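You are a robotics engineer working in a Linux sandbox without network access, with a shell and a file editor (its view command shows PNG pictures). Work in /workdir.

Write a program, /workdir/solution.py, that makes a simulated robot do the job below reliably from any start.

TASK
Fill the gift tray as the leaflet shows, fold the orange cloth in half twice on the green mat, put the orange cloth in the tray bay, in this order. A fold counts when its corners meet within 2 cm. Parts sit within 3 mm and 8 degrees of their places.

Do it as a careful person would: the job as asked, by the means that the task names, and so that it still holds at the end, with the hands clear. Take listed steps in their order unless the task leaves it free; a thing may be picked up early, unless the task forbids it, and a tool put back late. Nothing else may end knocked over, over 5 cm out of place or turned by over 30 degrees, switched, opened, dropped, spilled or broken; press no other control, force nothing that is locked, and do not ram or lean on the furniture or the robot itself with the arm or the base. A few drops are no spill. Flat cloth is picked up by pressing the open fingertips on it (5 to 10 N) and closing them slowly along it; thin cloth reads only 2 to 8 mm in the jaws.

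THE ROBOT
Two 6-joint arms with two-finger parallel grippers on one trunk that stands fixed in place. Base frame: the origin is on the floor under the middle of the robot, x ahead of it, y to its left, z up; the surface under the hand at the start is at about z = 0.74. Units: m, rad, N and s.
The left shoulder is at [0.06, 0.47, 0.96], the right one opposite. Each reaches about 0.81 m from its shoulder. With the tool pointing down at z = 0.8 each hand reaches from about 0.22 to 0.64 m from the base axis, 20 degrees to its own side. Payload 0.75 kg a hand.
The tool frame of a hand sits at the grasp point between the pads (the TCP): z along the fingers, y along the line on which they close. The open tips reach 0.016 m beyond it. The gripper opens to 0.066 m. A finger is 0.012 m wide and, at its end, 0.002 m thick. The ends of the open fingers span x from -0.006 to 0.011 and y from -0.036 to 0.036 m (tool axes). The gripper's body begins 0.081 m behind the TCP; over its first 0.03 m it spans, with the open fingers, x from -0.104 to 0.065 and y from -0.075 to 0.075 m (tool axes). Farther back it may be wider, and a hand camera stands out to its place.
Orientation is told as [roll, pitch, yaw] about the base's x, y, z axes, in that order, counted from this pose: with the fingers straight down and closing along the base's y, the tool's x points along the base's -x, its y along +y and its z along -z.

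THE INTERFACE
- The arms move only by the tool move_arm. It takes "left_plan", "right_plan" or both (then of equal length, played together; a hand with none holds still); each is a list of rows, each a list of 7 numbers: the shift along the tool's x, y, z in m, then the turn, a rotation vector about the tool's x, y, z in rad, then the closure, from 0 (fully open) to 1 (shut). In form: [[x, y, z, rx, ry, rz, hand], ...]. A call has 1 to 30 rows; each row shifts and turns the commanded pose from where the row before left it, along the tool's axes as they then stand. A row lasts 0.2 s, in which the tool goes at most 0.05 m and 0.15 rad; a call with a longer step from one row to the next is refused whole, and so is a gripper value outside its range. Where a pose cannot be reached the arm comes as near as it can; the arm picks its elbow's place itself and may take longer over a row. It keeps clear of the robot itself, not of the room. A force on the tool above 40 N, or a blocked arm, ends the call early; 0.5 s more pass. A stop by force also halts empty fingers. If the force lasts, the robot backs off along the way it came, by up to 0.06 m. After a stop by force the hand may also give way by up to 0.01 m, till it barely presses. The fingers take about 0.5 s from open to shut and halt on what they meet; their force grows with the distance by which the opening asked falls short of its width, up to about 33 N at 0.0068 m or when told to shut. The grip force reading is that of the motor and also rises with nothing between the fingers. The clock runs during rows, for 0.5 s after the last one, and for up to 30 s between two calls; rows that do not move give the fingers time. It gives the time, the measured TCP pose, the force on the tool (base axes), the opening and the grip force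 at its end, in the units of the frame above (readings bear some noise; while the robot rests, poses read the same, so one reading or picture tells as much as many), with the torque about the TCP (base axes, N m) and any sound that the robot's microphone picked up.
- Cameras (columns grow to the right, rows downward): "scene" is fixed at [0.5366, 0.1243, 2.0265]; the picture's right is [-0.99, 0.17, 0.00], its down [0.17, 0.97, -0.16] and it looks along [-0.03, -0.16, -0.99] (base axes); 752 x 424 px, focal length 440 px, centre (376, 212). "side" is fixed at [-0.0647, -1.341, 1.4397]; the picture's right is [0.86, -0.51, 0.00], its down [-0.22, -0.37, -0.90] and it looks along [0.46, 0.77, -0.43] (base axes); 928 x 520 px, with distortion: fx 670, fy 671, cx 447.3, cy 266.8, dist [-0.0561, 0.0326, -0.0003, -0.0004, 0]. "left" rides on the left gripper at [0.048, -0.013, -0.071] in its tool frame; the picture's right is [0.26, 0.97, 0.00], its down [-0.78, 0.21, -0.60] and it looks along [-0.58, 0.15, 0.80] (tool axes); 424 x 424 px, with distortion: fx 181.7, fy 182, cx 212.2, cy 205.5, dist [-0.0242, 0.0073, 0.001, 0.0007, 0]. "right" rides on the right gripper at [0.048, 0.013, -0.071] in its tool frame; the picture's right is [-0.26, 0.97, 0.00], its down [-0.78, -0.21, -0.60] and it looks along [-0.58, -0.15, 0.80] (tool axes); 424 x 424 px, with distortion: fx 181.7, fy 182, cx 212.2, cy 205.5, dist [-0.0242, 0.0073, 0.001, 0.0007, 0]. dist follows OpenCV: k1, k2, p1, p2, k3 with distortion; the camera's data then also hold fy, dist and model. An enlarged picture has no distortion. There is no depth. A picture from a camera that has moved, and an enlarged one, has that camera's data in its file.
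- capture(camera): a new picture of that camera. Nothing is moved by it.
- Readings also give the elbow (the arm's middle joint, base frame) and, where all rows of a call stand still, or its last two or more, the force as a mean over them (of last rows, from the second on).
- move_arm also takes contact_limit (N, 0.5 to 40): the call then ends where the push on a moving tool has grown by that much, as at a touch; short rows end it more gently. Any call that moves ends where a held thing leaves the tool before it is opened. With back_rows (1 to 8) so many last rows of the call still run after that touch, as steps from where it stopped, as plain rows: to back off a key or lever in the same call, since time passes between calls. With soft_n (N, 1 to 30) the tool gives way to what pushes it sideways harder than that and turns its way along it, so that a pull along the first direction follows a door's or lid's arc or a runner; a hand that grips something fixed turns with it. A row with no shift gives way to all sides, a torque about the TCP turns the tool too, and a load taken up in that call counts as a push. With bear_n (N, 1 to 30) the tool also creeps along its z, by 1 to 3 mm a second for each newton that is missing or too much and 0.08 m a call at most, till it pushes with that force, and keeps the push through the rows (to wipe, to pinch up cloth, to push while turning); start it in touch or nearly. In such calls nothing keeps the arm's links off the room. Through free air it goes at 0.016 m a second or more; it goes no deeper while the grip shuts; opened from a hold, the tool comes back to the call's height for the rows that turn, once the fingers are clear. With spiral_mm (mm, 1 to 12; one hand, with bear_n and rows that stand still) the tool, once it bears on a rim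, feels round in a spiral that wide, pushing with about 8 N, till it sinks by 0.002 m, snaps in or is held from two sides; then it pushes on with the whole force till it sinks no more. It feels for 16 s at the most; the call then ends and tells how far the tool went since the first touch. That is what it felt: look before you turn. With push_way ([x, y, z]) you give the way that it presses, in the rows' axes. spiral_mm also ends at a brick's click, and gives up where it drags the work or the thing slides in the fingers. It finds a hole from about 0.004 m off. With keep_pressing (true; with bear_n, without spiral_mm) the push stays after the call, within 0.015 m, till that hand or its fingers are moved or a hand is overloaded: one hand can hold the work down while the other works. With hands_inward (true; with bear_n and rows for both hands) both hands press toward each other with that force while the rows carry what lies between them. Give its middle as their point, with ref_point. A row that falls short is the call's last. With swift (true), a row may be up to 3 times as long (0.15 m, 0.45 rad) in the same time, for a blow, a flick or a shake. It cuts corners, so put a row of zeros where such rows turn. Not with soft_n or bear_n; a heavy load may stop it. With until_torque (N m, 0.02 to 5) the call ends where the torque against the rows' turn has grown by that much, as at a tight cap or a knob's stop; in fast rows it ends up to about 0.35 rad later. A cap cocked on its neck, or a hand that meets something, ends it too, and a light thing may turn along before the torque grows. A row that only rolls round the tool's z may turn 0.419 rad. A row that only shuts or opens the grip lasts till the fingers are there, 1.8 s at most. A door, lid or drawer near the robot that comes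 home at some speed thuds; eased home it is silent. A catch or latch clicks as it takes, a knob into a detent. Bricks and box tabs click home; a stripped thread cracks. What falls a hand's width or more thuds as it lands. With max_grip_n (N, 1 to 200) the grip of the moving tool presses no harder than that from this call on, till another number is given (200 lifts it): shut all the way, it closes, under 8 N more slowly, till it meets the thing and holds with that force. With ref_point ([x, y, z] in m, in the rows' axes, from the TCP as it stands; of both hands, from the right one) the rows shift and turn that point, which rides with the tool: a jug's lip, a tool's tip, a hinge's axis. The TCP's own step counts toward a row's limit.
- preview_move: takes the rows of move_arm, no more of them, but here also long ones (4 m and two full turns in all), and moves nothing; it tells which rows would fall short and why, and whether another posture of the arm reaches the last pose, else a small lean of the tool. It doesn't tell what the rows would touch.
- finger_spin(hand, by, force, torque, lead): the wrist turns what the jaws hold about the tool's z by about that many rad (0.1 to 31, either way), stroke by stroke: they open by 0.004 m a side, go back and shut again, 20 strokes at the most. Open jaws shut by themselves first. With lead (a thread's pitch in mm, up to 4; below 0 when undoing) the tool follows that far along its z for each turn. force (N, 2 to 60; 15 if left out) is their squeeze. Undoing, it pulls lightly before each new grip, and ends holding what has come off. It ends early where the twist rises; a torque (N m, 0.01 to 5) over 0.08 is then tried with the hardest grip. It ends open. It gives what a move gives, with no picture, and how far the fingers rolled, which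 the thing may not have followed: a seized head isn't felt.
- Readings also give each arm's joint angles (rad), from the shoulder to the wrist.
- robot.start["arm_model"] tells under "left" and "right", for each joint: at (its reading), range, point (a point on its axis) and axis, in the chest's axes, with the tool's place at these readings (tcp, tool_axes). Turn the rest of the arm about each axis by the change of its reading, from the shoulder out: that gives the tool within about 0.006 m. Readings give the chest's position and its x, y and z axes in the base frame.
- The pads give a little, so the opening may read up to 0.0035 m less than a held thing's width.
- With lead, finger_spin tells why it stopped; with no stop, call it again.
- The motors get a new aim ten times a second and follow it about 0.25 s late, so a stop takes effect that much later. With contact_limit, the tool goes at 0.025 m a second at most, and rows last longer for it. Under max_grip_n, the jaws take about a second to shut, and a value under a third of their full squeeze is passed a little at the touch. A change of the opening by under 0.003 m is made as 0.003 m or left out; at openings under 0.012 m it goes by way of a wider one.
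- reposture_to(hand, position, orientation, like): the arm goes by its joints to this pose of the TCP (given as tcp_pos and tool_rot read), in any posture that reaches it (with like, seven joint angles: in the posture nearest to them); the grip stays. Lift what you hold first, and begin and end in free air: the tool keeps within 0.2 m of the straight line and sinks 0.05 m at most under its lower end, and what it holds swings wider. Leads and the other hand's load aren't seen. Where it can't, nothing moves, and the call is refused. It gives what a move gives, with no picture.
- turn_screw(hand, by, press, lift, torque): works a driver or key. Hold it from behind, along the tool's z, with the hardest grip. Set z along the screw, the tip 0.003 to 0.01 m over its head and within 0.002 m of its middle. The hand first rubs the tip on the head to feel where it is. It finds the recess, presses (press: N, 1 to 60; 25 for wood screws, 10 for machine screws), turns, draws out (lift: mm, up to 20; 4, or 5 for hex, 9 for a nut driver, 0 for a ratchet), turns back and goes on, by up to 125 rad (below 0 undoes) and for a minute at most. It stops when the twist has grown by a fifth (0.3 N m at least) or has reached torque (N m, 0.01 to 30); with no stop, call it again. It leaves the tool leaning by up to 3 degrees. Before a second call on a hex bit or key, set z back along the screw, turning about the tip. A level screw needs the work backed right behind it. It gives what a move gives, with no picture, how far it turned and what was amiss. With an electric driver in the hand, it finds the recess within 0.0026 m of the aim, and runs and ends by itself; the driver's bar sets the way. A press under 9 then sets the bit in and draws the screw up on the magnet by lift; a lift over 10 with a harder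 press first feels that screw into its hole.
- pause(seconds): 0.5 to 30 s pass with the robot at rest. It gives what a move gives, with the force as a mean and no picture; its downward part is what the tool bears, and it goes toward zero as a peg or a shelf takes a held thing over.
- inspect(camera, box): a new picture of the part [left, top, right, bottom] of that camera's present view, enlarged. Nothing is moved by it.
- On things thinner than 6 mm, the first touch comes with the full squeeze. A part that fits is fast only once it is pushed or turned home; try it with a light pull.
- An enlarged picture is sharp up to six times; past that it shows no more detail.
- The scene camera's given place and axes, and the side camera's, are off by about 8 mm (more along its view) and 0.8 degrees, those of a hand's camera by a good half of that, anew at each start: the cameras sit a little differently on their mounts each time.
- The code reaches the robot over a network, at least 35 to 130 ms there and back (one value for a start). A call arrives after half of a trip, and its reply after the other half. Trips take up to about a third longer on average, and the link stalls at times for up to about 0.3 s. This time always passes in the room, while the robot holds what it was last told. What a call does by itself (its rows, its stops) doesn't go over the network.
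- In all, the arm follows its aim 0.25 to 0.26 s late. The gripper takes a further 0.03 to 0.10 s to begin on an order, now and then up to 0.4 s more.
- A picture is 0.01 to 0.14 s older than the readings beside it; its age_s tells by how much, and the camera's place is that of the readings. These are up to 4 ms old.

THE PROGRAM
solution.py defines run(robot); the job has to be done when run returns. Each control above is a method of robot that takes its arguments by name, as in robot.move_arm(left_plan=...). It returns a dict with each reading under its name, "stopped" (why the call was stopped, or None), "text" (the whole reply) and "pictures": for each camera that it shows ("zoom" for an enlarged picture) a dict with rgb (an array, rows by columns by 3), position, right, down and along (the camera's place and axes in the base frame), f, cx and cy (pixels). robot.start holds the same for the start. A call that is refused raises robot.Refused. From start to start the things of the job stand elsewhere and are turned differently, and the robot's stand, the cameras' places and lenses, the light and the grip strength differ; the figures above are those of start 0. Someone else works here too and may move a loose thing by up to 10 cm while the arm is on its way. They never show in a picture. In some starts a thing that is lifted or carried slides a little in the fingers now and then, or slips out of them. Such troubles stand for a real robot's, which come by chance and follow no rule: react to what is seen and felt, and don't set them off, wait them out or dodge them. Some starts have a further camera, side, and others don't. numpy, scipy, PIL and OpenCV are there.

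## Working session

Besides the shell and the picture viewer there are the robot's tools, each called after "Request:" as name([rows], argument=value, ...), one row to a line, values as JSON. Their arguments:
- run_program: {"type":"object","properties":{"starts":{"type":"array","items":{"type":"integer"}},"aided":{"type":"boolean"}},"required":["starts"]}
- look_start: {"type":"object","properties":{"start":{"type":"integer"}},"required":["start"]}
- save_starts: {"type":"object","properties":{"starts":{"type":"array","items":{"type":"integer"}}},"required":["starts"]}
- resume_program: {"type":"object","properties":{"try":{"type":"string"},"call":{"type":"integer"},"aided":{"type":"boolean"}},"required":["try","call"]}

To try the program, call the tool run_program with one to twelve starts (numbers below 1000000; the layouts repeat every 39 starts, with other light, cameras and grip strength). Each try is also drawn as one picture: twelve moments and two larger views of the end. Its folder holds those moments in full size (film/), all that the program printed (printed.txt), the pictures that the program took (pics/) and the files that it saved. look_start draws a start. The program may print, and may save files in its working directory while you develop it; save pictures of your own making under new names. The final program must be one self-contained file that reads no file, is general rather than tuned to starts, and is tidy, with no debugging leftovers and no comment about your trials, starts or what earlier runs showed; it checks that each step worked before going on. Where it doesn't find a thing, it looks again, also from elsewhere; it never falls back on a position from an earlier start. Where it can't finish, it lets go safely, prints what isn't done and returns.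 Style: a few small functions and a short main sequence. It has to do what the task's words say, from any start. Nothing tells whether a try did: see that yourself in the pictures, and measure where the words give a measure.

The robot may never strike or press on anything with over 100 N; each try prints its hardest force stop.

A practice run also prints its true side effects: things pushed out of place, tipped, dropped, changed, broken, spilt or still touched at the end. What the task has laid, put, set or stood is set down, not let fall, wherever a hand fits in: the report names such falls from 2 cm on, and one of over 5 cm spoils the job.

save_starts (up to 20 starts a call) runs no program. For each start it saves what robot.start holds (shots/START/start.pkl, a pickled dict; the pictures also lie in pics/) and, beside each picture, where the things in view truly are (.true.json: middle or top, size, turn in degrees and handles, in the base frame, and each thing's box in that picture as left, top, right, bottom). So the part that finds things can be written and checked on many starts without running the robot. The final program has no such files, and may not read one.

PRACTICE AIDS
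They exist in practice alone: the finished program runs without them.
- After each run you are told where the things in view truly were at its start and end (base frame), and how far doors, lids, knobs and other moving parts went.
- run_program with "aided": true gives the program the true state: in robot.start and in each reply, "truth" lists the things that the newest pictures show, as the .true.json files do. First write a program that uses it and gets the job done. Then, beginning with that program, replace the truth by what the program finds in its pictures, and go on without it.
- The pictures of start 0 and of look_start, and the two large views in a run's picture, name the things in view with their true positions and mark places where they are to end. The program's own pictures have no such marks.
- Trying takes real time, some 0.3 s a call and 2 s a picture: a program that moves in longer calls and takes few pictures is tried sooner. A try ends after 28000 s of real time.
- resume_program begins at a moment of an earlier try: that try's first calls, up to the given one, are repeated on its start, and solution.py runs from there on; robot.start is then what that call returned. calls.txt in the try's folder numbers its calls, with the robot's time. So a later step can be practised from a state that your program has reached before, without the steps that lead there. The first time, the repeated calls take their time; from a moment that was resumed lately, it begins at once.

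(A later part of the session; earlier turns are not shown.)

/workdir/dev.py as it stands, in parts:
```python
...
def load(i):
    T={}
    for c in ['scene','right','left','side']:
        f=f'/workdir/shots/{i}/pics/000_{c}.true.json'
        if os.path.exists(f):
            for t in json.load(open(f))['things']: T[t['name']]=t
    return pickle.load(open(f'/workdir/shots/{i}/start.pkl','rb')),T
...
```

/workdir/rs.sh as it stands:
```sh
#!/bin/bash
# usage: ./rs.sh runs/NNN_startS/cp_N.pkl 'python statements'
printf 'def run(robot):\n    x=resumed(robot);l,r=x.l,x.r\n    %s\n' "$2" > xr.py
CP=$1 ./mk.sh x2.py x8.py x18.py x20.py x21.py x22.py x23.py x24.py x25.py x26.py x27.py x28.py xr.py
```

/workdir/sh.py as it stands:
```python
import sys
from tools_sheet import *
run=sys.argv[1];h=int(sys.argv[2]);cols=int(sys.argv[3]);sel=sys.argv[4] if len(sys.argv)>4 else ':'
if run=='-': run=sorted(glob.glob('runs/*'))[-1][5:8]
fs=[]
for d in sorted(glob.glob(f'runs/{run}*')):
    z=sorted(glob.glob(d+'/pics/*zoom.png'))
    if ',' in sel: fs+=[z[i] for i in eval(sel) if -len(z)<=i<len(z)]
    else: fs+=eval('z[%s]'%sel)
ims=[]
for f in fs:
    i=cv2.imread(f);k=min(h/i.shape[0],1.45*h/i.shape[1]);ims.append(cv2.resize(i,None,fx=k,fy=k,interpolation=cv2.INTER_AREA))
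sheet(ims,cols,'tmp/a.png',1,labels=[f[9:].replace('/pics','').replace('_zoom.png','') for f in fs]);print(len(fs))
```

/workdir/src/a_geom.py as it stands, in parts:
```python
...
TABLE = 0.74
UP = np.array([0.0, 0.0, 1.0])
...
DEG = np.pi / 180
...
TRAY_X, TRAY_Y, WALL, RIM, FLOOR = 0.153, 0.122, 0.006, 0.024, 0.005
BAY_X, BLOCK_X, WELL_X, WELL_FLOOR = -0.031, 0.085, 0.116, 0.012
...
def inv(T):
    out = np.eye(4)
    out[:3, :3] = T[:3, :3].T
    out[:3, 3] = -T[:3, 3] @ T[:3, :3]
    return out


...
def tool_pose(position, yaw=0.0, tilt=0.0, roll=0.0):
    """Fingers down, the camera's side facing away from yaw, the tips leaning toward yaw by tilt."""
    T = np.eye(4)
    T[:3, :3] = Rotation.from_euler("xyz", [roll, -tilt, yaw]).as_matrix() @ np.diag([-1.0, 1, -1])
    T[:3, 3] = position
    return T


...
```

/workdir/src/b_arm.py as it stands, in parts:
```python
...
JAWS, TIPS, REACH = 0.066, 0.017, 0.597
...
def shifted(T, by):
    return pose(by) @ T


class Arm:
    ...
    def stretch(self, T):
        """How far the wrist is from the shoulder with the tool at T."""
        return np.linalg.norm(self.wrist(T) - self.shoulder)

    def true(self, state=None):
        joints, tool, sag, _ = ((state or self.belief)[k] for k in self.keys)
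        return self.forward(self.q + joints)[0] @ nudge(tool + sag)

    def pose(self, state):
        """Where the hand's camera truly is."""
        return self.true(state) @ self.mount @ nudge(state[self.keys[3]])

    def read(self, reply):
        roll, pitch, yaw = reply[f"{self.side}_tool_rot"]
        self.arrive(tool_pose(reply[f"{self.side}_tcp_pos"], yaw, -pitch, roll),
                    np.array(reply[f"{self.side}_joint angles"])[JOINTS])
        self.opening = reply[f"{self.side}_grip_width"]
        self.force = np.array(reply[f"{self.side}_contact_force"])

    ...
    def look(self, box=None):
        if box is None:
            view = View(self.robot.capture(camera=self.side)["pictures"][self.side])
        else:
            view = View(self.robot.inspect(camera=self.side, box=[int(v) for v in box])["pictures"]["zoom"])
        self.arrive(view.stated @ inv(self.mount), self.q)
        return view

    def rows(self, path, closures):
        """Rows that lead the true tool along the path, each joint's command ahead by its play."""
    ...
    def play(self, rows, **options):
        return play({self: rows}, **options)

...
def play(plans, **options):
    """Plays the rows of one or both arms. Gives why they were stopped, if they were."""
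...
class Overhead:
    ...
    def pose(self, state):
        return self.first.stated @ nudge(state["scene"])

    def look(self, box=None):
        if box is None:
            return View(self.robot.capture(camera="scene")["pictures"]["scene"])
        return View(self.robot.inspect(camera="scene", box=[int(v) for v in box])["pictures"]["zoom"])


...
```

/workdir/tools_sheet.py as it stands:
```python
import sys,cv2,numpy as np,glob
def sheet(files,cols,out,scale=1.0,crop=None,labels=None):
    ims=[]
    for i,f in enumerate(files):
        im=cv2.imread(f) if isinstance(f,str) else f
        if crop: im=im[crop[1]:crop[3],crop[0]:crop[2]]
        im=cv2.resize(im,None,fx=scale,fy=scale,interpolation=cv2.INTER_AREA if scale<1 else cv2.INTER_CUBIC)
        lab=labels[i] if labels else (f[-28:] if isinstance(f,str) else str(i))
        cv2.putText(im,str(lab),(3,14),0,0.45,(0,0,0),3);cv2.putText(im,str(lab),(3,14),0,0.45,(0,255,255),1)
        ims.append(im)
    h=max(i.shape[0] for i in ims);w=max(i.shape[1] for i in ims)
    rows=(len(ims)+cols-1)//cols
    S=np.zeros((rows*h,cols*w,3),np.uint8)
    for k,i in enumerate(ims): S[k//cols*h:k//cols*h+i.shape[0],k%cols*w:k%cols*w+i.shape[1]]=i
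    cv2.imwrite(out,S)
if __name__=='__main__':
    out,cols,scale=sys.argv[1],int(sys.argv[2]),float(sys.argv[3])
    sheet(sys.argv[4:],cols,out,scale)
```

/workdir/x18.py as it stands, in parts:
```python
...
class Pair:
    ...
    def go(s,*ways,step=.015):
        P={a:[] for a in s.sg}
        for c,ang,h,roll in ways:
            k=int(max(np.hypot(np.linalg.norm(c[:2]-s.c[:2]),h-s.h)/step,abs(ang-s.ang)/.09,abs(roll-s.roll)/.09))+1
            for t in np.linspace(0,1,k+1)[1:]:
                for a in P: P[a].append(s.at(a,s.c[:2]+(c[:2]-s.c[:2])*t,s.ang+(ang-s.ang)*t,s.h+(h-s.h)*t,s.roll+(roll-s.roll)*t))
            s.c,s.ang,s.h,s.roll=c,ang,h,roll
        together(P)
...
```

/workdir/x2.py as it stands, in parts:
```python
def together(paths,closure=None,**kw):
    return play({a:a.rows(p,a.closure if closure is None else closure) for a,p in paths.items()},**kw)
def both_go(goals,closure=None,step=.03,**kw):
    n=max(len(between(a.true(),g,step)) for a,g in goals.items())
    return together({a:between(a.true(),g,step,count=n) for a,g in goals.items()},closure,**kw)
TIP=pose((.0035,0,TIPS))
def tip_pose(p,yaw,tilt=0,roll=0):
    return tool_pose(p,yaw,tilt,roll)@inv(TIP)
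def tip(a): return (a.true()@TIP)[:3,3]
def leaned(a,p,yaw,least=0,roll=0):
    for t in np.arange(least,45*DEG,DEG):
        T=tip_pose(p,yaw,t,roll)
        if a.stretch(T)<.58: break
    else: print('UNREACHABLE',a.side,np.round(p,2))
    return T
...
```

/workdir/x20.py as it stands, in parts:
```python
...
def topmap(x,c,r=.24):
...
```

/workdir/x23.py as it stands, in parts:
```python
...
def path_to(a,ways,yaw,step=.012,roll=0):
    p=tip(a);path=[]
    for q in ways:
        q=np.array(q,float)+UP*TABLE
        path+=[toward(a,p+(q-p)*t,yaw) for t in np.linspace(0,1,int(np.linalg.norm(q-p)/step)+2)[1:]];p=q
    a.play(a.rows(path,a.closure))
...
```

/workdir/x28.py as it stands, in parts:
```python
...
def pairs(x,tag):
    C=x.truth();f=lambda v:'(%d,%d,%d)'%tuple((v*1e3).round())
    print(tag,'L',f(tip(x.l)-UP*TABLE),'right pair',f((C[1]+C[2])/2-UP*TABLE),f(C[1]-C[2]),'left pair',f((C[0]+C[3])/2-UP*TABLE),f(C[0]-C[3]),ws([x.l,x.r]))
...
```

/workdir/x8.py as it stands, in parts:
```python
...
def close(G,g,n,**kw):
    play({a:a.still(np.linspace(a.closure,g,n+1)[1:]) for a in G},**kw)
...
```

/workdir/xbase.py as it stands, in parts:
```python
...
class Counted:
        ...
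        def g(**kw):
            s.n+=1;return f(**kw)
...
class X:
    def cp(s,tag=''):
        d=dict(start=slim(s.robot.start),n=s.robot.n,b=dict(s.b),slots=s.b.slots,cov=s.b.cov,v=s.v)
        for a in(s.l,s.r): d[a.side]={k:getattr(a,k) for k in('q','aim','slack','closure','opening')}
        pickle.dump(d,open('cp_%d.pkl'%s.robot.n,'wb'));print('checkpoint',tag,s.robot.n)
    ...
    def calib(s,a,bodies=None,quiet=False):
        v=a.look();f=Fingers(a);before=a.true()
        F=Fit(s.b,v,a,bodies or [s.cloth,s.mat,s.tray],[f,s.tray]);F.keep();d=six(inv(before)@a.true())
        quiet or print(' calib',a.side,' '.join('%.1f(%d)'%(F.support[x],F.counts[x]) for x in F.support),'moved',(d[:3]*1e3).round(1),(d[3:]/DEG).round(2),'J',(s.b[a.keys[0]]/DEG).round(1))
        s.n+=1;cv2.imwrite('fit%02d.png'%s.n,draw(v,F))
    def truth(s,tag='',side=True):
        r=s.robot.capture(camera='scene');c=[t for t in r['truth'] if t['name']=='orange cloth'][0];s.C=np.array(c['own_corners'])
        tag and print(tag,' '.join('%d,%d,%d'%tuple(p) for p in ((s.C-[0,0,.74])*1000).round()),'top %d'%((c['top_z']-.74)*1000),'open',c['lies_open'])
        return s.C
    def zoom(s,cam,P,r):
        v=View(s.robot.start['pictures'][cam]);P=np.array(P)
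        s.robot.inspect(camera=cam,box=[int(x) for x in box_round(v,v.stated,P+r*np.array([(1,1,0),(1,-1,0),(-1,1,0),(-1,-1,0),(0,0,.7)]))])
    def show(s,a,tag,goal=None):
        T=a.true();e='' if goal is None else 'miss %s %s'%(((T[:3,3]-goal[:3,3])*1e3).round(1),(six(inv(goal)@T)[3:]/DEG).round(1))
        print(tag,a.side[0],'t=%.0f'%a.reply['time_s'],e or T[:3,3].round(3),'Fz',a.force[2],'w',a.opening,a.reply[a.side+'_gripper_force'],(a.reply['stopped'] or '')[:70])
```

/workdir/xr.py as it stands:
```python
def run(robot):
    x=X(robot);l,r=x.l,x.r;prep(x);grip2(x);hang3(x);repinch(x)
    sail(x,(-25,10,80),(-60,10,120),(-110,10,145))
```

View /workdir/tmp/a.png

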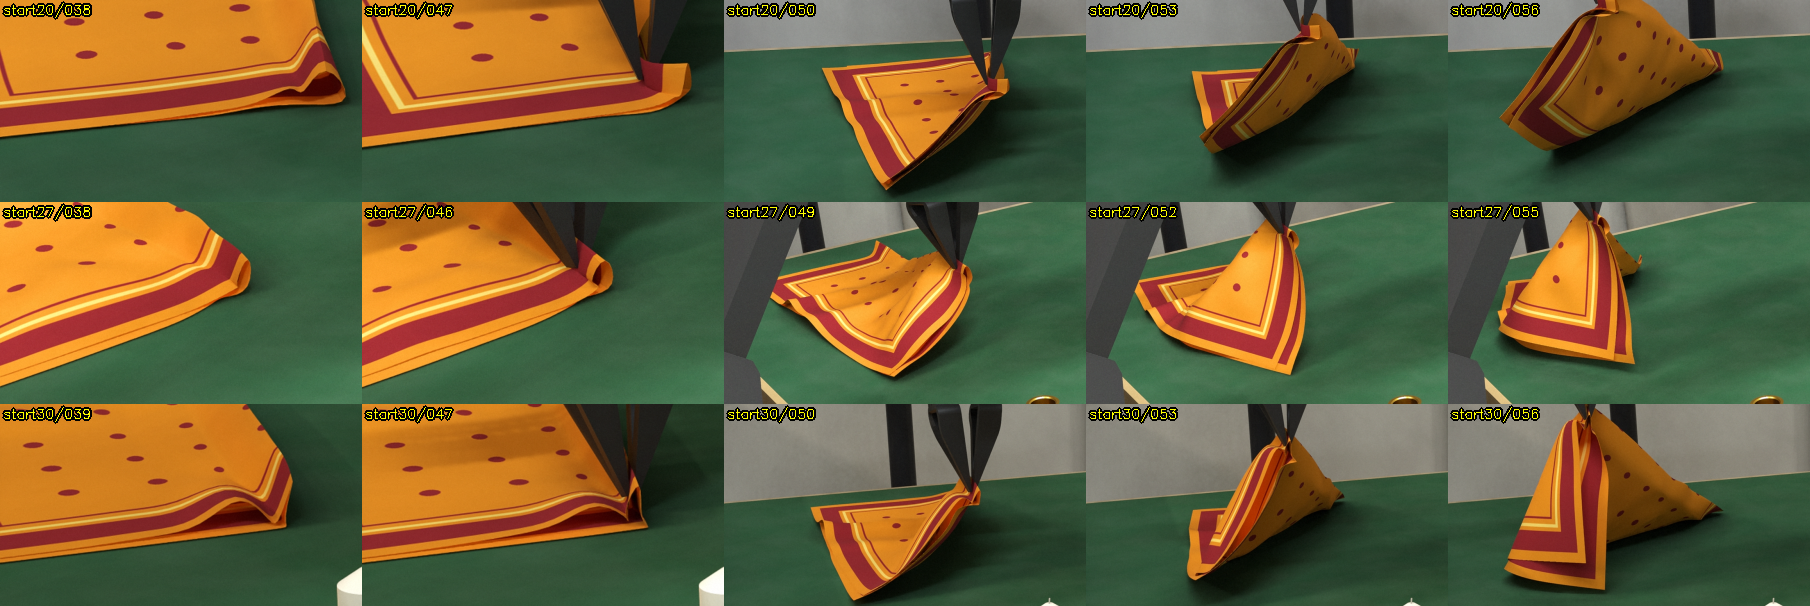

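```bash
cd /workdir; cat >> x28.py <<'EOF'
def low_finger(p,w,roll,yaw=0,tilt=0):
    return tool_pose(p,yaw,tilt,roll)@inv(pose((.0035,-w/2,TIPS)))
def scoop(x,w=.03,roll=48*DEG,entry=.055,ex=.018,ey=.025,h=.003,pic=True):
    r=x.r;C=x.truth();c=(C[1]+C[2])/2;c[2]=TABLE+h;g=1-w/JAWS
    at=lambda dx,dy,dz=0,w=w:low_finger(c+[dx,dy,dz],w,roll)
    r.go(at(entry,-.06,.07),g,step=.04);x.calib(r,[x.mat,x.tray],quiet=True)
    r.go(at(entry,-.035,.012),step=.015);r.go(at(entry,-.025),step=.005);pic and x.zoom('side',c+[.03,0,.02],.07)
    r.go(at(entry,ey),step=.008);pairs(x,'under');r.go(at(ex,ey),step=.008);pairs(x,'slid');pic and r.look([106,106,318,318])
    ws_=np.linspace(w,0,7)[1:];r.play(r.rows([at(ex,ey,0,k) for k in ws_]+[at(ex,ey,0,0)]*2,np.r_[1-ws_/JAWS,1,1]));pairs(x,'shut');x.show(r,'shut',at(ex,ey,0,0));pic and r.look([106,106,318,318]);x.cp('scooped')
def glide(goals,step=.015,turn=.09):
    """tips go straight, turning evenly"""
    S={a:a.true()@TIP for a in goals};E={a:g@TIP for a,g in goals.items()}
    rv={a:Rotation.from_matrix(E[a][:3,:3]@S[a][:3,:3].T).as_rotvec() for a in goals}
    n=int(max(max(np.linalg.norm((E[a]-S[a])[:3,3])/step,np.linalg.norm(rv[a])/turn) for a in goals))+1
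    def at(a,t):
        T=pose(rotvec=rv[a]*t)@S[a];T[:3,3]=S[a][:3,3]+(E[a]-S[a])[:3,3]*t;return T@inv(TIP)
    s=together({a:[at(a,t) for t in np.linspace(0,1,n+1)[1:]] for a in goals})
    if s: print('STOPPED',s[:150])
def two(x,c,h,half,lean=35*DEG,roll=0,ang=90*DEG):
    d=np.array([np.cos(ang),np.sin(ang),0]);c=np.r_[c[:2],TABLE+h]
    return {a:pose(c+s*half*d)@pose(rotvec=d*roll)@tool_pose((0,0,0),ang-np.pi*(s>0),lean)@inv(TIP) for a,s in((x.l,1),(x.r,-1))}
def hoist(x,pic=True):
    l,r=x.l,x.r;half=np.linalg.norm(tip(l)-tip(r))/2;x.v['half']=half;print('span',round(2e3*half))
    c=np.array([.40,.05,0]);G=two(x,(tip(l)+tip(r))/2+[0,.02,0],.17,half,ang=45*DEG)
    G[l]=pose(G[l][:3,3])@G[l]*0+tip_pose((G[l]@TIP)[:3,3]+UP*.02,-90*DEG,25*DEG);G[r]=shifted(G[r],-UP*.02)
    glide(G);pairs(x,'half up');pic and x.zoom('side',c+UP*.85,.17)
    glide(two(x,c,.36,half));pairs(x,'hung');pic and x.zoom('side',c+UP*.92,.2);pic and l.look();x.cp('hung2')
EOF
./rs.sh runs/055_start30/cp_39.pkl 'sail(x,(-25,10,80));scoop(x);hoist(x)'
```

```text
(no output)
```

Request:
resume_program(try="055_start30", call=39, aided=true)

```text
start 30: the program ran to its end; ended at 86 s after 24 calls; force stops 0; side effects: gift cloth is still touched; picture: runs/056_start30/film.png
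truly, at the start (base frame, m): incense stand middle [0.526, -0.207, 0.757], turned -169.0 degrees; blue powder jar middle [0.605, -0.418, 0.765], turned 145.0 degrees; brass bell middle [0.572, -0.301, 0.779], turned 139.0 degrees; green powder jar middle [0.358, -0.265, 0.765], turned -14.0 degrees; brass candlestick middle [0.279, -0.298, 0.763], turned -128.0 degrees; white candle middle [0.461, -0.225, 0.765], turned -2.0 degrees; stubby incense stick middle [0.427, -0.302, 0.758], turned 3.0 degrees; orange cloth middle [0.439, 0.009, 0.742], its own corners [[0.257, 0.16, 0.74], [0.282, -0.168, 0.74], [0.621, -0.144, 0.74], [0.596, 0.185, 0.74]], 100% lying open; green mat top [0.547, -0.18, 0.74], turned -90.0 degrees; tray bay top [0.365, -0.485, 0.745], turned -90.0 degrees; red-lined gift tray middle [0.396, -0.485, 0.752], turned -90.0 degrees; leaflet middle [0.768, -0.468, 0.873], turned -82.0 degrees
truly, at the end (base frame, m): incense stand middle [0.526, -0.207, 0.757], turned -169.0 degrees; blue powder jar middle [0.605, -0.418, 0.765], turned 145.0 degrees; brass bell middle [0.572, -0.301, 0.779], turned 139.0 degrees; green powder jar middle [0.358, -0.265, 0.765], turned -14.0 degrees; brass candlestick middle [0.279, -0.298, 0.763], turned -128.0 degrees; white candle middle [0.461, -0.225, 0.765], turned -2.0 degrees; stubby incense stick middle [0.427, -0.302, 0.758], turned 3.0 degrees; orange cloth middle [0.401, 0.098, 0.966], its own corners [[0.374, 0.124, 0.782], [0.386, 0.071, 0.985], [0.383, -0.021, 1.094], [0.384, 0.032, 0.809]], 11% lying open; green mat top [0.547, -0.18, 0.74], turned -90.0 degrees; tray bay top [0.365, -0.485, 0.745], turned -90.0 degrees
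truly, parts that move: floor fan vanes turns from 0 (shut) to 180 (open) degrees: 0 at the start, 0 to 0 on the way, 0 at the end
(-25, 10, 80) L (450,16,77) right pair (344,-25,7) (9,4,2) left pair (339,312,0) (-6,-1,0) 1.5 20.4
under L (450,16,77) right pair (350,-9,22) (11,8,4) left pair (339,310,0) (-6,-1,0) 1.5 30.3
slid L (450,16,77) right pair (338,11,26) (7,24,5) left pair (340,310,0) (-6,-1,0) 1.5 30.3
shut L (450,16,77) right pair (342,14,24) (-1,5,11) left pair (340,308,0) (-5,-1,0) 1.5 1.8
shut r t=78 miss [-3.5  3.7  1.8] [-0.4  0.4 -0.1] Fz 3.1 w 0.0018 3.5 
checkpoint scooped 56
span 116
half up L (444,68,193) right pair (341,18,149) (2,55,14) left pair (328,238,0) (-5,1,1) 1.5 1.8
hung L (399,110,362) right pair (380,24,300) (-5,91,-108) left pair (374,78,56) (-20,99,-26) 1.5 1.8
checkpoint hung2 63
```

```bash
cd /workdir; python3 sh.py - 300 3 "-6:"
```

```text
6
```

View /workdir/tmp/a.png

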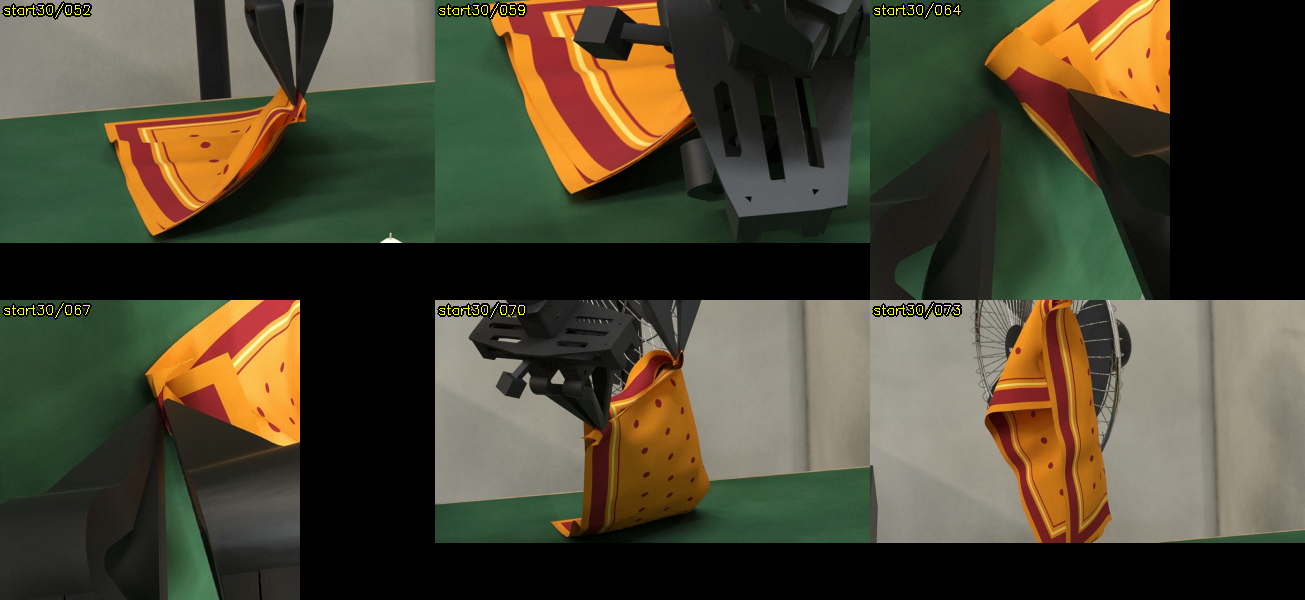

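```bash
cd /workdir; python3 - <<'EOF'
s=open('x28.py').read()
a=s.index('def scoop');b=s.index('def glide')
s=s[:a]+'''def scoop(x,w=.066,roll=52*DEG,entry=.042,ex=.024,ey=.022,h=.003,rise=.01,pic=True):
    r=x.r;C=x.truth();c=(C[1]+C[2])/2;c[2]=TABLE+h;g=1-w/JAWS
    at=lambda dx,dy,dz=0,w=w:low_finger(c+[dx,dy,dz],w,roll)
    r.go(at(entry,-.08,.06),g,step=.04);x.calib(r,[x.mat,x.tray],quiet=True)
    r.go(at(entry,-.065,.012),step=.015);r.go(at(entry,-.055),step=.005);pic and r.look([86,86,338,338])
    r.go(at(entry,ey-.005),step=.008);pairs(x,'under');pic and r.look([86,86,338,338]);r.go(at(ex,ey-.005),step=.008);pairs(x,'slid')
    ts=np.linspace(0,1,11)[1:];r.play(r.rows([at(ex,ey-.005+.005*t,rise*t,w*(1-t)) for t in ts]+[at(ex,ey,rise,0)]*2,np.r_[1-w*(1-ts)/JAWS,1,1]));pairs(x,'shut');x.show(r,'shut',at(ex,ey,rise,0));pic and r.look([106,106,318,318]);x.cp('scooped')
'''+s[b:]
open('x28.py','w').write(s)
EOF
./rs.sh runs/055_start30/cp_39.pkl 'sail(x,(-25,10,80));scoop(x);hoist(x)'
```

```text
(no output)
```

Request:
resume_program(try="055_start30", call=39, aided=true)

```text
start 30: the program ran to its end; ended at 87 s after 24 calls; force stops 0; side effects: gift cloth is still touched; picture: runs/057_start30/film.png
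truly, at the start (base frame, m): incense stand middle [0.526, -0.207, 0.757], turned -169.0 degrees; blue powder jar middle [0.605, -0.418, 0.765], turned 145.0 degrees; brass bell middle [0.572, -0.301, 0.779], turned 139.0 degrees; green powder jar middle [0.358, -0.265, 0.765], turned -14.0 degrees; brass candlestick middle [0.279, -0.298, 0.763], turned -128.0 degrees; white candle middle [0.461, -0.225, 0.765], turned -2.0 degrees; stubby incense stick middle [0.427, -0.302, 0.758], turned 3.0 degrees; orange cloth middle [0.439, 0.009, 0.742], its own corners [[0.257, 0.16, 0.74], [0.282, -0.168, 0.74], [0.621, -0.144, 0.74], [0.596, 0.185, 0.74]], 100% lying open; green mat top [0.547, -0.18, 0.74], turned -90.0 degrees; tray bay top [0.365, -0.485, 0.745], turned -90.0 degrees; red-lined gift tray middle [0.396, -0.485, 0.752], turned -90.0 degrees; leaflet middle [0.768, -0.468, 0.873], turned -82.0 degrees
truly, at the end (base frame, m): incense stand middle [0.526, -0.207, 0.757], turned -169.0 degrees; blue powder jar middle [0.605, -0.418, 0.765], turned 145.0 degrees; brass bell middle [0.572, -0.301, 0.779], turned 139.0 degrees; green powder jar middle [0.358, -0.265, 0.765], turned -14.0 degrees; brass candlestick middle [0.279, -0.298, 0.763], turned -128.0 degrees; white candle middle [0.461, -0.225, 0.765], turned -2.0 degrees; stubby incense stick middle [0.427, -0.302, 0.758], turned 3.0 degrees; orange cloth middle [0.398, 0.06, 0.977], its own corners [[0.377, 0.001, 0.805], [0.397, -0.023, 1.117], [0.398, -0.03, 1.118], [0.383, 0.008, 0.806]], 5% lying open; green mat top [0.547, -0.18, 0.74], turned -90.0 degrees; tray bay top [0.365, -0.485, 0.745], turned -90.0 degrees
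(-25, 10, 80) L (450,16,77) right pair (344,-25,7) (9,4,2) left pair (339,312,0) (-6,-1,0) 1.5 20.4
under L (450,16,77) right pair (346,-27,8) (10,4,3) left pair (339,310,0) (-6,-1,0) 1.5 66.0
slid L (450,16,77) right pair (346,-27,8) (10,4,3) left pair (339,310,0) (-6,-1,0) 1.5 66.0
shut L (450,16,77) right pair (342,-22,28) (9,6,6) left pair (340,306,0) (-6,-1,0) 1.5 1.8
shut r t=79 miss [-7.3  5.1  0.9] [-0.4  0.5  0. ] Fz 2.5 w 0.0018 32.8 
checkpoint scooped 56
span 109
half up L (442,66,193) right pair (350,-30,161) (3,9,1) left pair (328,238,0) (-6,0,1) 1.5 1.8
hung L (399,105,363) right pair (397,-26,378) (0,7,-1) left pair (378,4,66) (-5,-8,-1) 1.5 1.8
checkpoint hung2 63
```

```bash
cd /workdir; python3 sh.py - 300 5 "-5:"
```

```text
5
```

View /workdir/tmp/a.png

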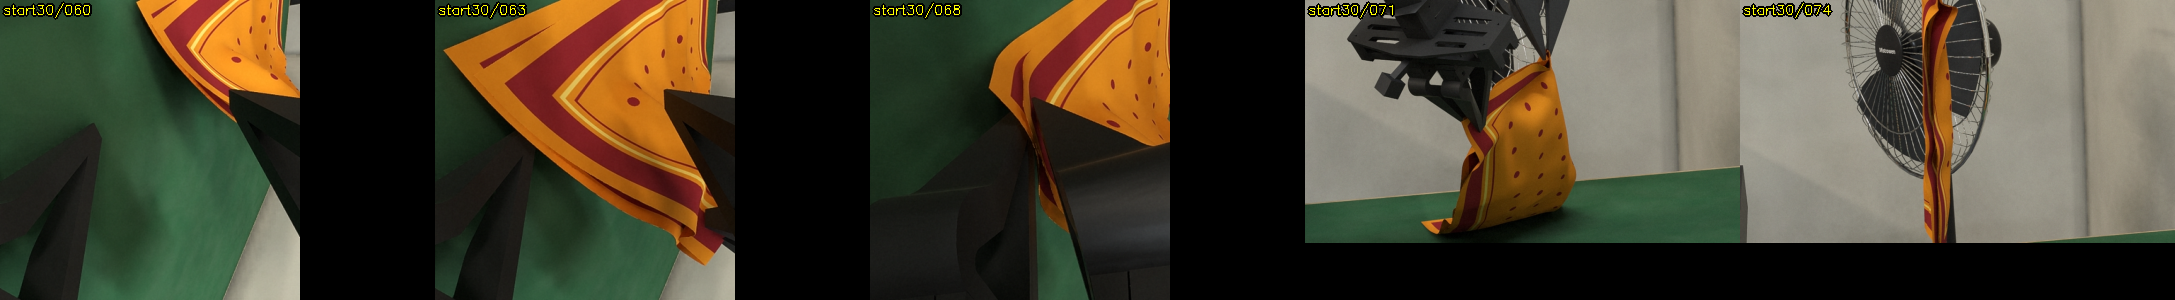

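```bash
cd /workdir; cat >> x28.py <<'EOF'
def four(x,tag):
    C=x.truth();d=(C-C[3])*1e3
    print(tag,'C3 %d,%d,%d'%tuple((C[3]-UP*TABLE)*1e3),' '.join('C%d(%d,%d,%d)'%(i,*d[i].round()) for i in (0,1,2)),'max',round(1e3*max(np.linalg.norm(a-b) for a in C for b in C)))
def slay(x,x0=.32,yc=0,roll=25,grow=.002,knee=(.165,.165),end=.024,pic=True):
    l,r=x.l,x.r;half=x.v['half']+grow;G=[l,r]
    def to(*ws):
        for s,h,ro,dy in ws: glide(two(x,[x0+s,yc+dy],h,half,roll=-ro*DEG),step=.012)
    to((-.015,.33,0,0),(-.005,.29,0,0),(.08,.255,0,0),(*knee,0,0));four(x,'knee');pic and x.zoom('side',[x0+.08,yc,.8],.14);x.cp('knee')
    C=x.C;b=(C[0]+C[3])/2;ear=(C[1]+C[2])/2-tip(r);dy=b[1]-(yc-half+ear[1]);s=b[0]-x0;print('ear',(ear*1e3).round(),'s,dy',round(s*1e3),round(dy*1e3))
    to((s+.10,.125,roll/3,dy/2),(s+.05,.07,roll*2/3,dy),(s+end,.014,roll,dy));four(x,'laid');pic and x.zoom('side',[x0+.08,yc,.76],.12);x.cp('laid2')
    close(G,.75,2);both_go({a:shifted(a.true(),UP*.06+[-.02,0,0]) for a in G});both_go({l:tool_pose([.3,.35,1],-60*DEG),r:tool_pose([.55,-.3,1.05],60*DEG)},step=.04);four(x,'FOLD2');x.zoom('side',[x0+.09,yc,.75],.11);x.zoom('scene',[x0+.09,yc,.74],.12);x.cp('fold2')
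EOF
./rs.sh runs/057_start30/cp_63.pkl 'slay(x)'
```

```text
(no output)
```

Request:
resume_program(try="057_start30", call=63, aided=true)

```text
start 30: the program ran to its end; ended at 108 s after 17 calls; force stops 0; side effects: none; picture: runs/058_start30/film.png
truly, at the start (base frame, m): incense stand middle [0.526, -0.207, 0.757], turned -169.0 degrees; blue powder jar middle [0.605, -0.418, 0.765], turned 145.0 degrees; brass bell middle [0.572, -0.301, 0.779], turned 139.0 degrees; green powder jar middle [0.358, -0.265, 0.765], turned -14.0 degrees; brass candlestick middle [0.279, -0.298, 0.763], turned -128.0 degrees; white candle middle [0.461, -0.225, 0.765], turned -2.0 degrees; stubby incense stick middle [0.427, -0.302, 0.758], turned 3.0 degrees; orange cloth middle [0.439, 0.009, 0.742], its own corners [[0.257, 0.16, 0.74], [0.282, -0.168, 0.74], [0.621, -0.144, 0.74], [0.596, 0.185, 0.74]], 100% lying open; green mat top [0.547, -0.18, 0.74], turned -90.0 degrees; tray bay top [0.365, -0.485, 0.745], turned -90.0 degrees; red-lined gift tray middle [0.396, -0.485, 0.752], turned -90.0 degrees; leaflet middle [0.768, -0.468, 0.873], turned -82.0 degrees
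truly, at the end (base frame, m): incense stand middle [0.526, -0.207, 0.757], turned -169.0 degrees; blue powder jar middle [0.605, -0.418, 0.765], turned 145.0 degrees; brass bell middle [0.572, -0.301, 0.779], turned 139.0 degrees; green powder jar middle [0.358, -0.265, 0.765], turned -14.0 degrees; brass candlestick middle [0.279, -0.298, 0.763], turned -128.0 degrees; white candle middle [0.461, -0.225, 0.765], turned -2.0 degrees; stubby incense stick middle [0.427, -0.302, 0.758], turned 3.0 degrees; orange cloth middle [0.383, 0.006, 0.747], its own corners [[0.312, -0.069, 0.741], [0.307, -0.055, 0.744], [0.308, -0.065, 0.745], [0.325, -0.067, 0.74]], 21% lying open; green mat top [0.547, -0.18, 0.74], turned -90.0 degrees; tray bay top [0.365, -0.485, 0.745], turned -90.0 degrees
knee C3 322,-64,0 C0(-12,-2,1) C1(163,-11,181) C2(163,-17,182) max 252
checkpoint knee 69
ear [ -0. -21.  16.] s,dy -4 13
laid C3 324,-66,0 C0(-12,-3,1) C1(13,6,36) C2(11,0,37) max 44
checkpoint laid2 74
FOLD2 C3 325,-67,0 C0(-13,-2,1) C1(-18,12,4) C2(-16,2,5) max 22
checkpoint fold2 80
```

```bash
cd /workdir; python3 sh.py - 300 4 "-4:"
```

```text
4
```

View /workdir/tmp/a.png

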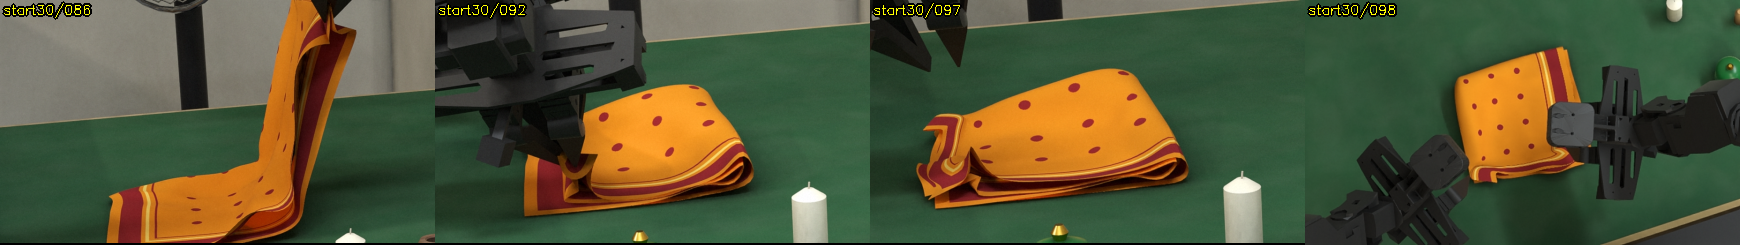

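```bash
cd /workdir; cat >> x28.py <<'EOF'
def take_loop(x,inside=.04,w=.054,h=-.002,pic=True,c0=(.40,0,0)):
    r=x.r;r.go(tool_pose([.3,-.35,1.0],60*DEG),step=.04);P=topmap(x,np.array(c0),.15);y0,y1=np.percentile(P[:,1],[2,98]);py=(y0+y1)/2;xe=np.percentile(P[abs(P[:,1]-py)<.01,0],99.7);print('loop',round(xe,3),round(py,3),round(y1-y0,3))
    at=lambda w,z:leaned(r,[xe-inside+w/2,py,TABLE+z],90*DEG)
    r.go(at(w,.1),1-w/JAWS,step=.04);x.calib(r,[x.mat,x.tray],quiet=True);r.go(at(w,.015),step=.015);r.go(at(w,h),step=.004);four(x,'pinned');pic and x.zoom('side',[xe-.05,py-.05,.75],.09)
    ws_=np.linspace(w,0,13)[1:];r.play(r.rows([at(k,h) for k in ws_]+[at(0,h)]*2,np.r_[1-ws_/JAWS,1,1]));four(x,'shut');x.show(r,'shut',at(0,h));pic and x.zoom('side',[xe-.05,py-.05,.75],.09);x.cp('loop held')
def to_bay(x,pic=True,drag=.02):
    r=x.r;p=tip(r)*(1,1,0);C=x.truth();L=p[0]-C[:,0].mean();print('L',round(L,3));bay=np.r_[x.b['tray'][:2]+(BAY_X,0),0]
    path_to(r,[p+[-.01,0,.05],p+[-.05,0,L],p+[-L*.7,0,L+.04],p+[-L*.7,0,L+.11]],90*DEG);four(x,'hung');pic and x.zoom('side',tip(r)-UP*.06,.1)
    e=bay+[-.078,0,FLOOR]
    path_to(r,[e+[0,0,L+.11]],90*DEG,.025);path_to(r,[e+[-drag,0,L+.01],e+[-drag+.02,0,L-.02],e+[L*.55,0,L*.5],e+[L*.9,0,.02],e+[L,0,.008]],90*DEG);four(x,'laid');pic and x.zoom('side',bay+UP*.76,.12)
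    close([r],.6,2);r.go(shifted(r.true(),UP*.1));r.go(tool_pose([.3,-.1,1.05],60*DEG));four(x,'BAY');x.zoom('side',bay+UP*.76,.12);print('centre off',((x.C.mean(0)-bay)*1e3).round())
EOF
./rs.sh runs/058_start30/cp_80.pkl 'take_loop(x);to_bay(x)'
```

```text
(no output)
```

Request:
resume_program(try="058_start30", call=80, aided=true)

```text
start 30: the program ran to its end; ended at 156 s after 29 calls; force stops 0; side effects: none; picture: runs/059_start30/film.png
truly, at the start (base frame, m): incense stand middle [0.526, -0.207, 0.757], turned -169.0 degrees; blue powder jar middle [0.605, -0.418, 0.765], turned 145.0 degrees; brass bell middle [0.572, -0.301, 0.779], turned 139.0 degrees; green powder jar middle [0.358, -0.265, 0.765], turned -14.0 degrees; brass candlestick middle [0.279, -0.298, 0.763], turned -128.0 degrees; white candle middle [0.461, -0.225, 0.765], turned -2.0 degrees; stubby incense stick middle [0.427, -0.302, 0.758], turned 3.0 degrees; orange cloth middle [0.439, 0.009, 0.742], its own corners [[0.257, 0.16, 0.74], [0.282, -0.168, 0.74], [0.621, -0.144, 0.74], [0.596, 0.185, 0.74]], 100% lying open; green mat top [0.547, -0.18, 0.74], turned -90.0 degrees; tray bay top [0.365, -0.485, 0.745], turned -90.0 degrees; red-lined gift tray middle [0.396, -0.485, 0.752], turned -90.0 degrees; leaflet middle [0.768, -0.468, 0.873], turned -82.0 degrees
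truly, at the end (base frame, m): incense stand middle [0.526, -0.207, 0.757], turned -169.0 degrees; blue powder jar middle [0.605, -0.418, 0.765], turned 145.0 degrees; brass bell middle [0.572, -0.301, 0.779], turned 139.0 degrees; green powder jar middle [0.358, -0.265, 0.765], turned -14.0 degrees; brass candlestick middle [0.279, -0.298, 0.763], turned -128.0 degrees; white candle middle [0.461, -0.225, 0.765], turned -2.0 degrees; stubby incense stick middle [0.427, -0.302, 0.758], turned 3.0 degrees; orange cloth middle [0.383, 0.006, 0.747], its own corners [[0.312, -0.069, 0.741], [0.307, -0.055, 0.744], [0.308, -0.065, 0.745], [0.325, -0.067, 0.74]], 21% lying open; green mat top [0.547, -0.18, 0.74], turned -90.0 degrees; tray bay top [0.365, -0.485, 0.745], turned -90.0 degrees; leaflet middle [0.768, -0.468, 0.873], turned -82.0 degrees; red-lined gift tray middle [0.396, -0.485, 0.752], turned -90.0 degrees
loop 0.468 0.004 0.149
pinned C3 325,-67,0 C0(-13,-2,1) C1(-18,12,4) C2(-17,2,5) max 22
shut C3 325,-67,0 C0(-13,-2,1) C1(-18,12,4) C2(-17,2,5) max 22
shut r t=123 miss [ 215.3 -278.   202.7] [-10.4 -60.1 149.1] Fz 0.4 w 0.0 25.2 
checkpoint loop held 92
L 0.34
hung C3 325,-67,0 C0(-13,-2,1) C1(-18,12,4) C2(-17,2,5) max 22
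laid C3 325,-67,0 C0(-13,-2,1) C1(-18,12,4) C2(-17,2,5) max 22
BAY C3 325,-67,0 C0(-13,-2,1) C1(-18,12,4) C2(-17,2,5) max 22
centre off [-52. 421. 742.]
```

```bash
cd /workdir; python3 sh.py - 280 5 "-5:"
```

```text
5
```

View /workdir/tmp/a.png

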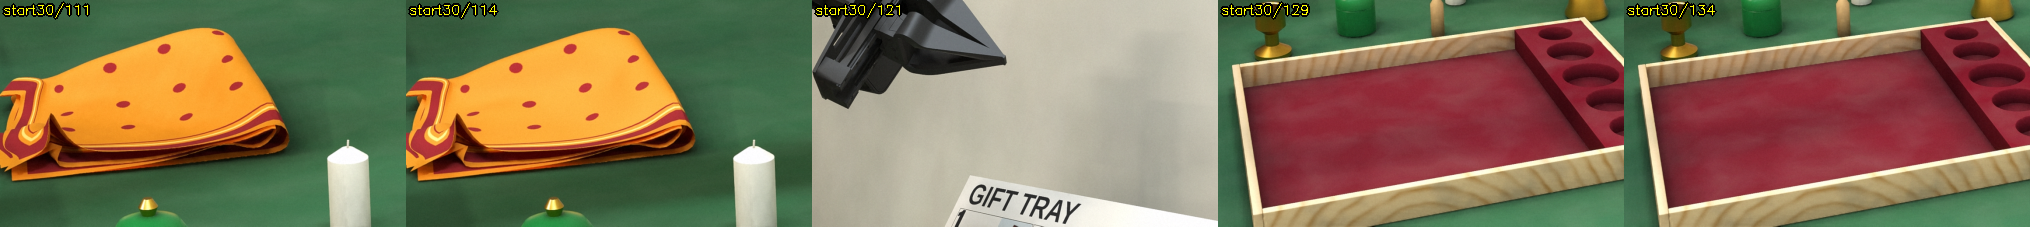

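```bash
cd /workdir; cut -c1-330 runs/059_start30/calls.txt | sed -n '79,92p'; python3 - <<'EOF'
import pickle,numpy as np
np.set_printoptions(suppress=True,precision=1)
for f in ['058_start30/cp_74','058_start30/cp_80','059_start30/cp_92']:
    d=pickle.load(open('runs/%s.pkl'%f,'rb'));print(f,np.degrees(d['right']['q']),np.degrees(d['right']['aim']),np.degrees(d['b']['right joints']))
EOF
```

```text
79 107.5 s inspect
80 107.7 s inspect
81 108.5 s move_arm
82 108.7 s inspect
83 110.5 s move_arm
84 110.6 s capture
85 112.7 s move_arm
86 117.5 s move_arm
87 118.8 s move_arm
88 118.9 s capture
89 119.0 s inspect
90 122.6 s move_arm
91 122.7 s capture
92 122.8 s inspect
058_start30/cp_74 [  54.5   32.8  114.4  159.6   10.1 -175. ] [  54.5   32.9  114.5  160.4   10.5 -175. ] [ 0.4  0.   0.2 -1.3 -0.1 -0.8]
058_start30/cp_80 [  57.1   22.   117.7  138.1    2.2 -151.2] [ 18.4  38.1  32.8 -14.7 108.3 -24.6] [ 0.4  0.   0.2 -1.3 -0.1 -0.8]
059_start30/cp_92 [15.7 27.1 83.2 21.9 24.2 73.9] [ -13.3   70.     2.  -115.  -105.   175. ] [ 0.3  0.2 -0.  -1.1 -0.  -0.9]
```

```bash
cd /workdir; python3 - <<'EOF'
s=open('x28.py').read()
a=s.index('def slay');b=s.index('def take_loop')
s=s[:a]+'''def js(x): return ' '.join(str(np.round(a.q[3:]/DEG).astype(int)) for a in (x.l,x.r))
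def slay(x,x0=.46,yc=0,roll=20,grow=.005,knee=(.185,.165),end=.034,pic=True):
    l,r=x.l,x.r;half=x.v['half']+grow;G=[l,r]
    def to(*ws):
        for s,h,ro,dy in ws: glide(two(x,[x0-s,yc+dy],h,half,roll=ro*DEG),step=.012)
    to((-.02,.33,0,0),(.0,.29,0,0),(.11,.24,0,0),(*knee,0,0));four(x,'knee');pic and x.zoom('side',[x0-.08,yc,.8],.14);x.cp('knee')
    C=x.C;b=(C[0]+C[3])/2;ear=(C[1]+C[2])/2-tip(r);dy=b[1]-(yc-half+ear[1]);s=x0-b[0];print('ear',(ear*1e3).round(),'s,dy',round(s*1e3),round(dy*1e3),js(x))
    to((s+.10,.125,roll/3,dy/2),(s+.055,.07,roll*2/3,dy),(s+end,.014,roll,dy));four(x,'laid');print(js(x),[round(a.stretch(a.true()),2) for a in G]);pic and x.zoom('side',[x0-.08,yc,.76],.12);x.cp('laid2')
    close(G,.75,2);both_go({a:shifted(a.true(),UP*.06+[.01,0,0]) for a in G});both_go({l:tool_pose([.3,.35,1],-60*DEG),r:tool_pose([.28,-.4,1.0],60*DEG)},step=.04);four(x,'FOLD2');x.zoom('side',[x0-.09,yc,.75],.11);x.zoom('scene',[x0-.09,yc,.74],.12);x.cp('fold2')
def take_loop(x,inside=.04,w=.054,h=-.002,pic=True,c0=(.38,0,0)):
    r=x.r;P=topmap(x,np.array(c0),.15);y0,y1=np.percentile(P[:,1],[2,98]);py=(y0+y1)/2;xe=np.percentile(P[abs(P[:,1]-py)<.01,0],.3);print('loop',round(xe,3),round(py,3),round(y1-y0,3))
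    at=lambda w,z:leaned(r,[xe+inside-w/2,py,TABLE+z],90*DEG)
    r.go(at(w,.1),1-w/JAWS,step=.04);x.calib(r,[x.mat,x.tray],quiet=True);r.go(at(w,.015),step=.015);r.go(at(w,h),step=.004);four(x,'pinned');pic and x.zoom('side',[xe+.05,py-.05,.75],.09)
    ws_=np.linspace(w,0,13)[1:];r.play(r.rows([at(k,h) for k in ws_]+[at(0,h)]*2,np.r_[1-ws_/JAWS,1,1]));four(x,'shut');x.show(r,'shut',at(0,h));pic and x.zoom('side',[xe+.05,py-.05,.75],.09);x.cp('loop held')
def to_bay(x,pic=True,drag=.02):
    r=x.r;p=tip(r)*(1,1,0);C=x.truth();L=C[:,0].mean()-p[0];print('L',round(L,3));bay=np.r_[x.b['tray'][:2]+(BAY_X,0),0]
    path_to(r,[p+[.01,0,.05],p+[.05,0,L],p+[L*.7,0,L+.04],p+[L*.7,0,L+.11]],90*DEG);four(x,'hung');pic and x.zoom('side',tip(r)-UP*.06,.1)
    e=bay+[.07,0,FLOOR]
    path_to(r,[e+[0,0,L+.11]],90*DEG,.025);path_to(r,[e+[drag,0,L+.01],e+[drag-.02,0,L-.02],e+[-L*.55,0,L*.5],e+[-L*.9,0,.02],e+[-L,0,.008]],90*DEG);four(x,'laid');pic and x.zoom('side',bay+UP*.76,.12)
    close([r],.6,2);r.go(shifted(r.true(),UP*.1));r.go(tool_pose([.3,-.1,1.05],60*DEG));four(x,'BAY');x.zoom('side',bay+UP*.76,.12);print('centre off',((x.C.mean(0)-bay)*1e3).round())
'''
open('x28.py','w').write(s)
EOF
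./rs.sh runs/057_start30/cp_63.pkl 'slay(x);take_loop(x);to_bay(x)'
```

```text
(no output)
```

Request:
resume_program(try="057_start30", call=63, aided=true)

```text
start 30: the program ran to its end; ended at 144 s after 40 calls; force stops 0; side effects: none; picture: runs/060_start30/film.png
truly, at the start (base frame, m): incense stand middle [0.526, -0.207, 0.757], turned -169.0 degrees; blue powder jar middle [0.605, -0.418, 0.765], turned 145.0 degrees; brass bell middle [0.572, -0.301, 0.779], turned 139.0 degrees; green powder jar middle [0.358, -0.265, 0.765], turned -14.0 degrees; brass candlestick middle [0.279, -0.298, 0.763], turned -128.0 degrees; white candle middle [0.461, -0.225, 0.765], turned -2.0 degrees; stubby incense stick middle [0.427, -0.302, 0.758], turned 3.0 degrees; orange cloth middle [0.439, 0.009, 0.742], its own corners [[0.257, 0.16, 0.74], [0.282, -0.168, 0.74], [0.621, -0.144, 0.74], [0.596, 0.185, 0.74]], 100% lying open; green mat top [0.547, -0.18, 0.74], turned -90.0 degrees; tray bay top [0.365, -0.485, 0.745], turned -90.0 degrees; red-lined gift tray middle [0.396, -0.485, 0.752], turned -90.0 degrees; leaflet middle [0.768, -0.468, 0.873], turned -82.0 degrees
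truly, at the end (base frame, m): incense stand middle [0.526, -0.207, 0.757], turned -169.0 degrees; blue powder jar middle [0.605, -0.418, 0.765], turned 145.0 degrees; brass bell middle [0.572, -0.301, 0.779], turned 139.0 degrees; green powder jar middle [0.358, -0.265, 0.765], turned -14.0 degrees; brass candlestick middle [0.279, -0.298, 0.763], turned -128.0 degrees; white candle middle [0.461, -0.225, 0.765], turned -2.0 degrees; stubby incense stick middle [0.427, -0.302, 0.758], turned 3.0 degrees; orange cloth middle [0.375, -0.479, 0.757], its own corners [[0.422, -0.535, 0.747], [0.435, -0.545, 0.773], [0.441, -0.55, 0.775], [0.442, -0.527, 0.755]], 16% lying open; green mat top [0.547, -0.18, 0.74], turned -90.0 degrees; tray bay top [0.365, -0.485, 0.745], turned -90.0 degrees; floor fan vanes middle [0.447, 0.684, 0.99], turned to 0.0 degrees (shut 0.0, open 180.0)
truly, parts that move: floor fan vanes turns from 0 (shut) to 180 (open) degrees: 0 at the start, 0 to 0 on the way, 0 at the end
knee C3 455,-54,0 C0(-11,-23,1) C1(-178,-25,182) C2(-175,-30,184) max 256
checkpoint knee 69
ear [  1. -22.  15.] s,dy 11 17 [ 37  33 -63] [ 39  34 -63]
laid C3 454,-55,0 C0(-11,-22,0) C1(-32,-6,30) C2(-32,-11,30) max 45
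[ 49  56 -80] [ 50  58 -75] [np.float64(0.5), np.float64(0.52)]
checkpoint laid2 74
FOLD2 C3 453,-57,1 C0(-12,-21,-1) C1(-8,5,30) C2(0,1,29) max 41
checkpoint fold2 80
loop 0.304 0.003 0.154
pinned C3 453,-57,1 C0(-12,-20,-1) C1(-10,7,31) C2(0,3,29) max 42
shut C3 445,-57,1 C0(-11,-21,-1) C1(-13,5,31) C2(2,3,27) max 41
shut r t=120 miss [-6.   2.   1.9] [ 0.5  0.  -0.9] Fz 5.7 w 0.0021 21.7 
checkpoint loop held 90
L 0.101
hung C3 429,-34,83 C0(-22,-4,-7) C1(26,-7,16) C2(29,-14,7) max 54
laid C3 437,-530,30 C0(-13,-4,-21) C1(-8,-11,14) C2(-4,-17,16) max 40
BAY C3 442,-527,15 C0(-20,-8,-8) C1(-7,-18,18) C2(-1,-23,20) max 37
centre off [ 70. -54. 762.]
```

```bash
cd /workdir; python3 sh.py - 260 5 "-10:"
```

```text
10
```

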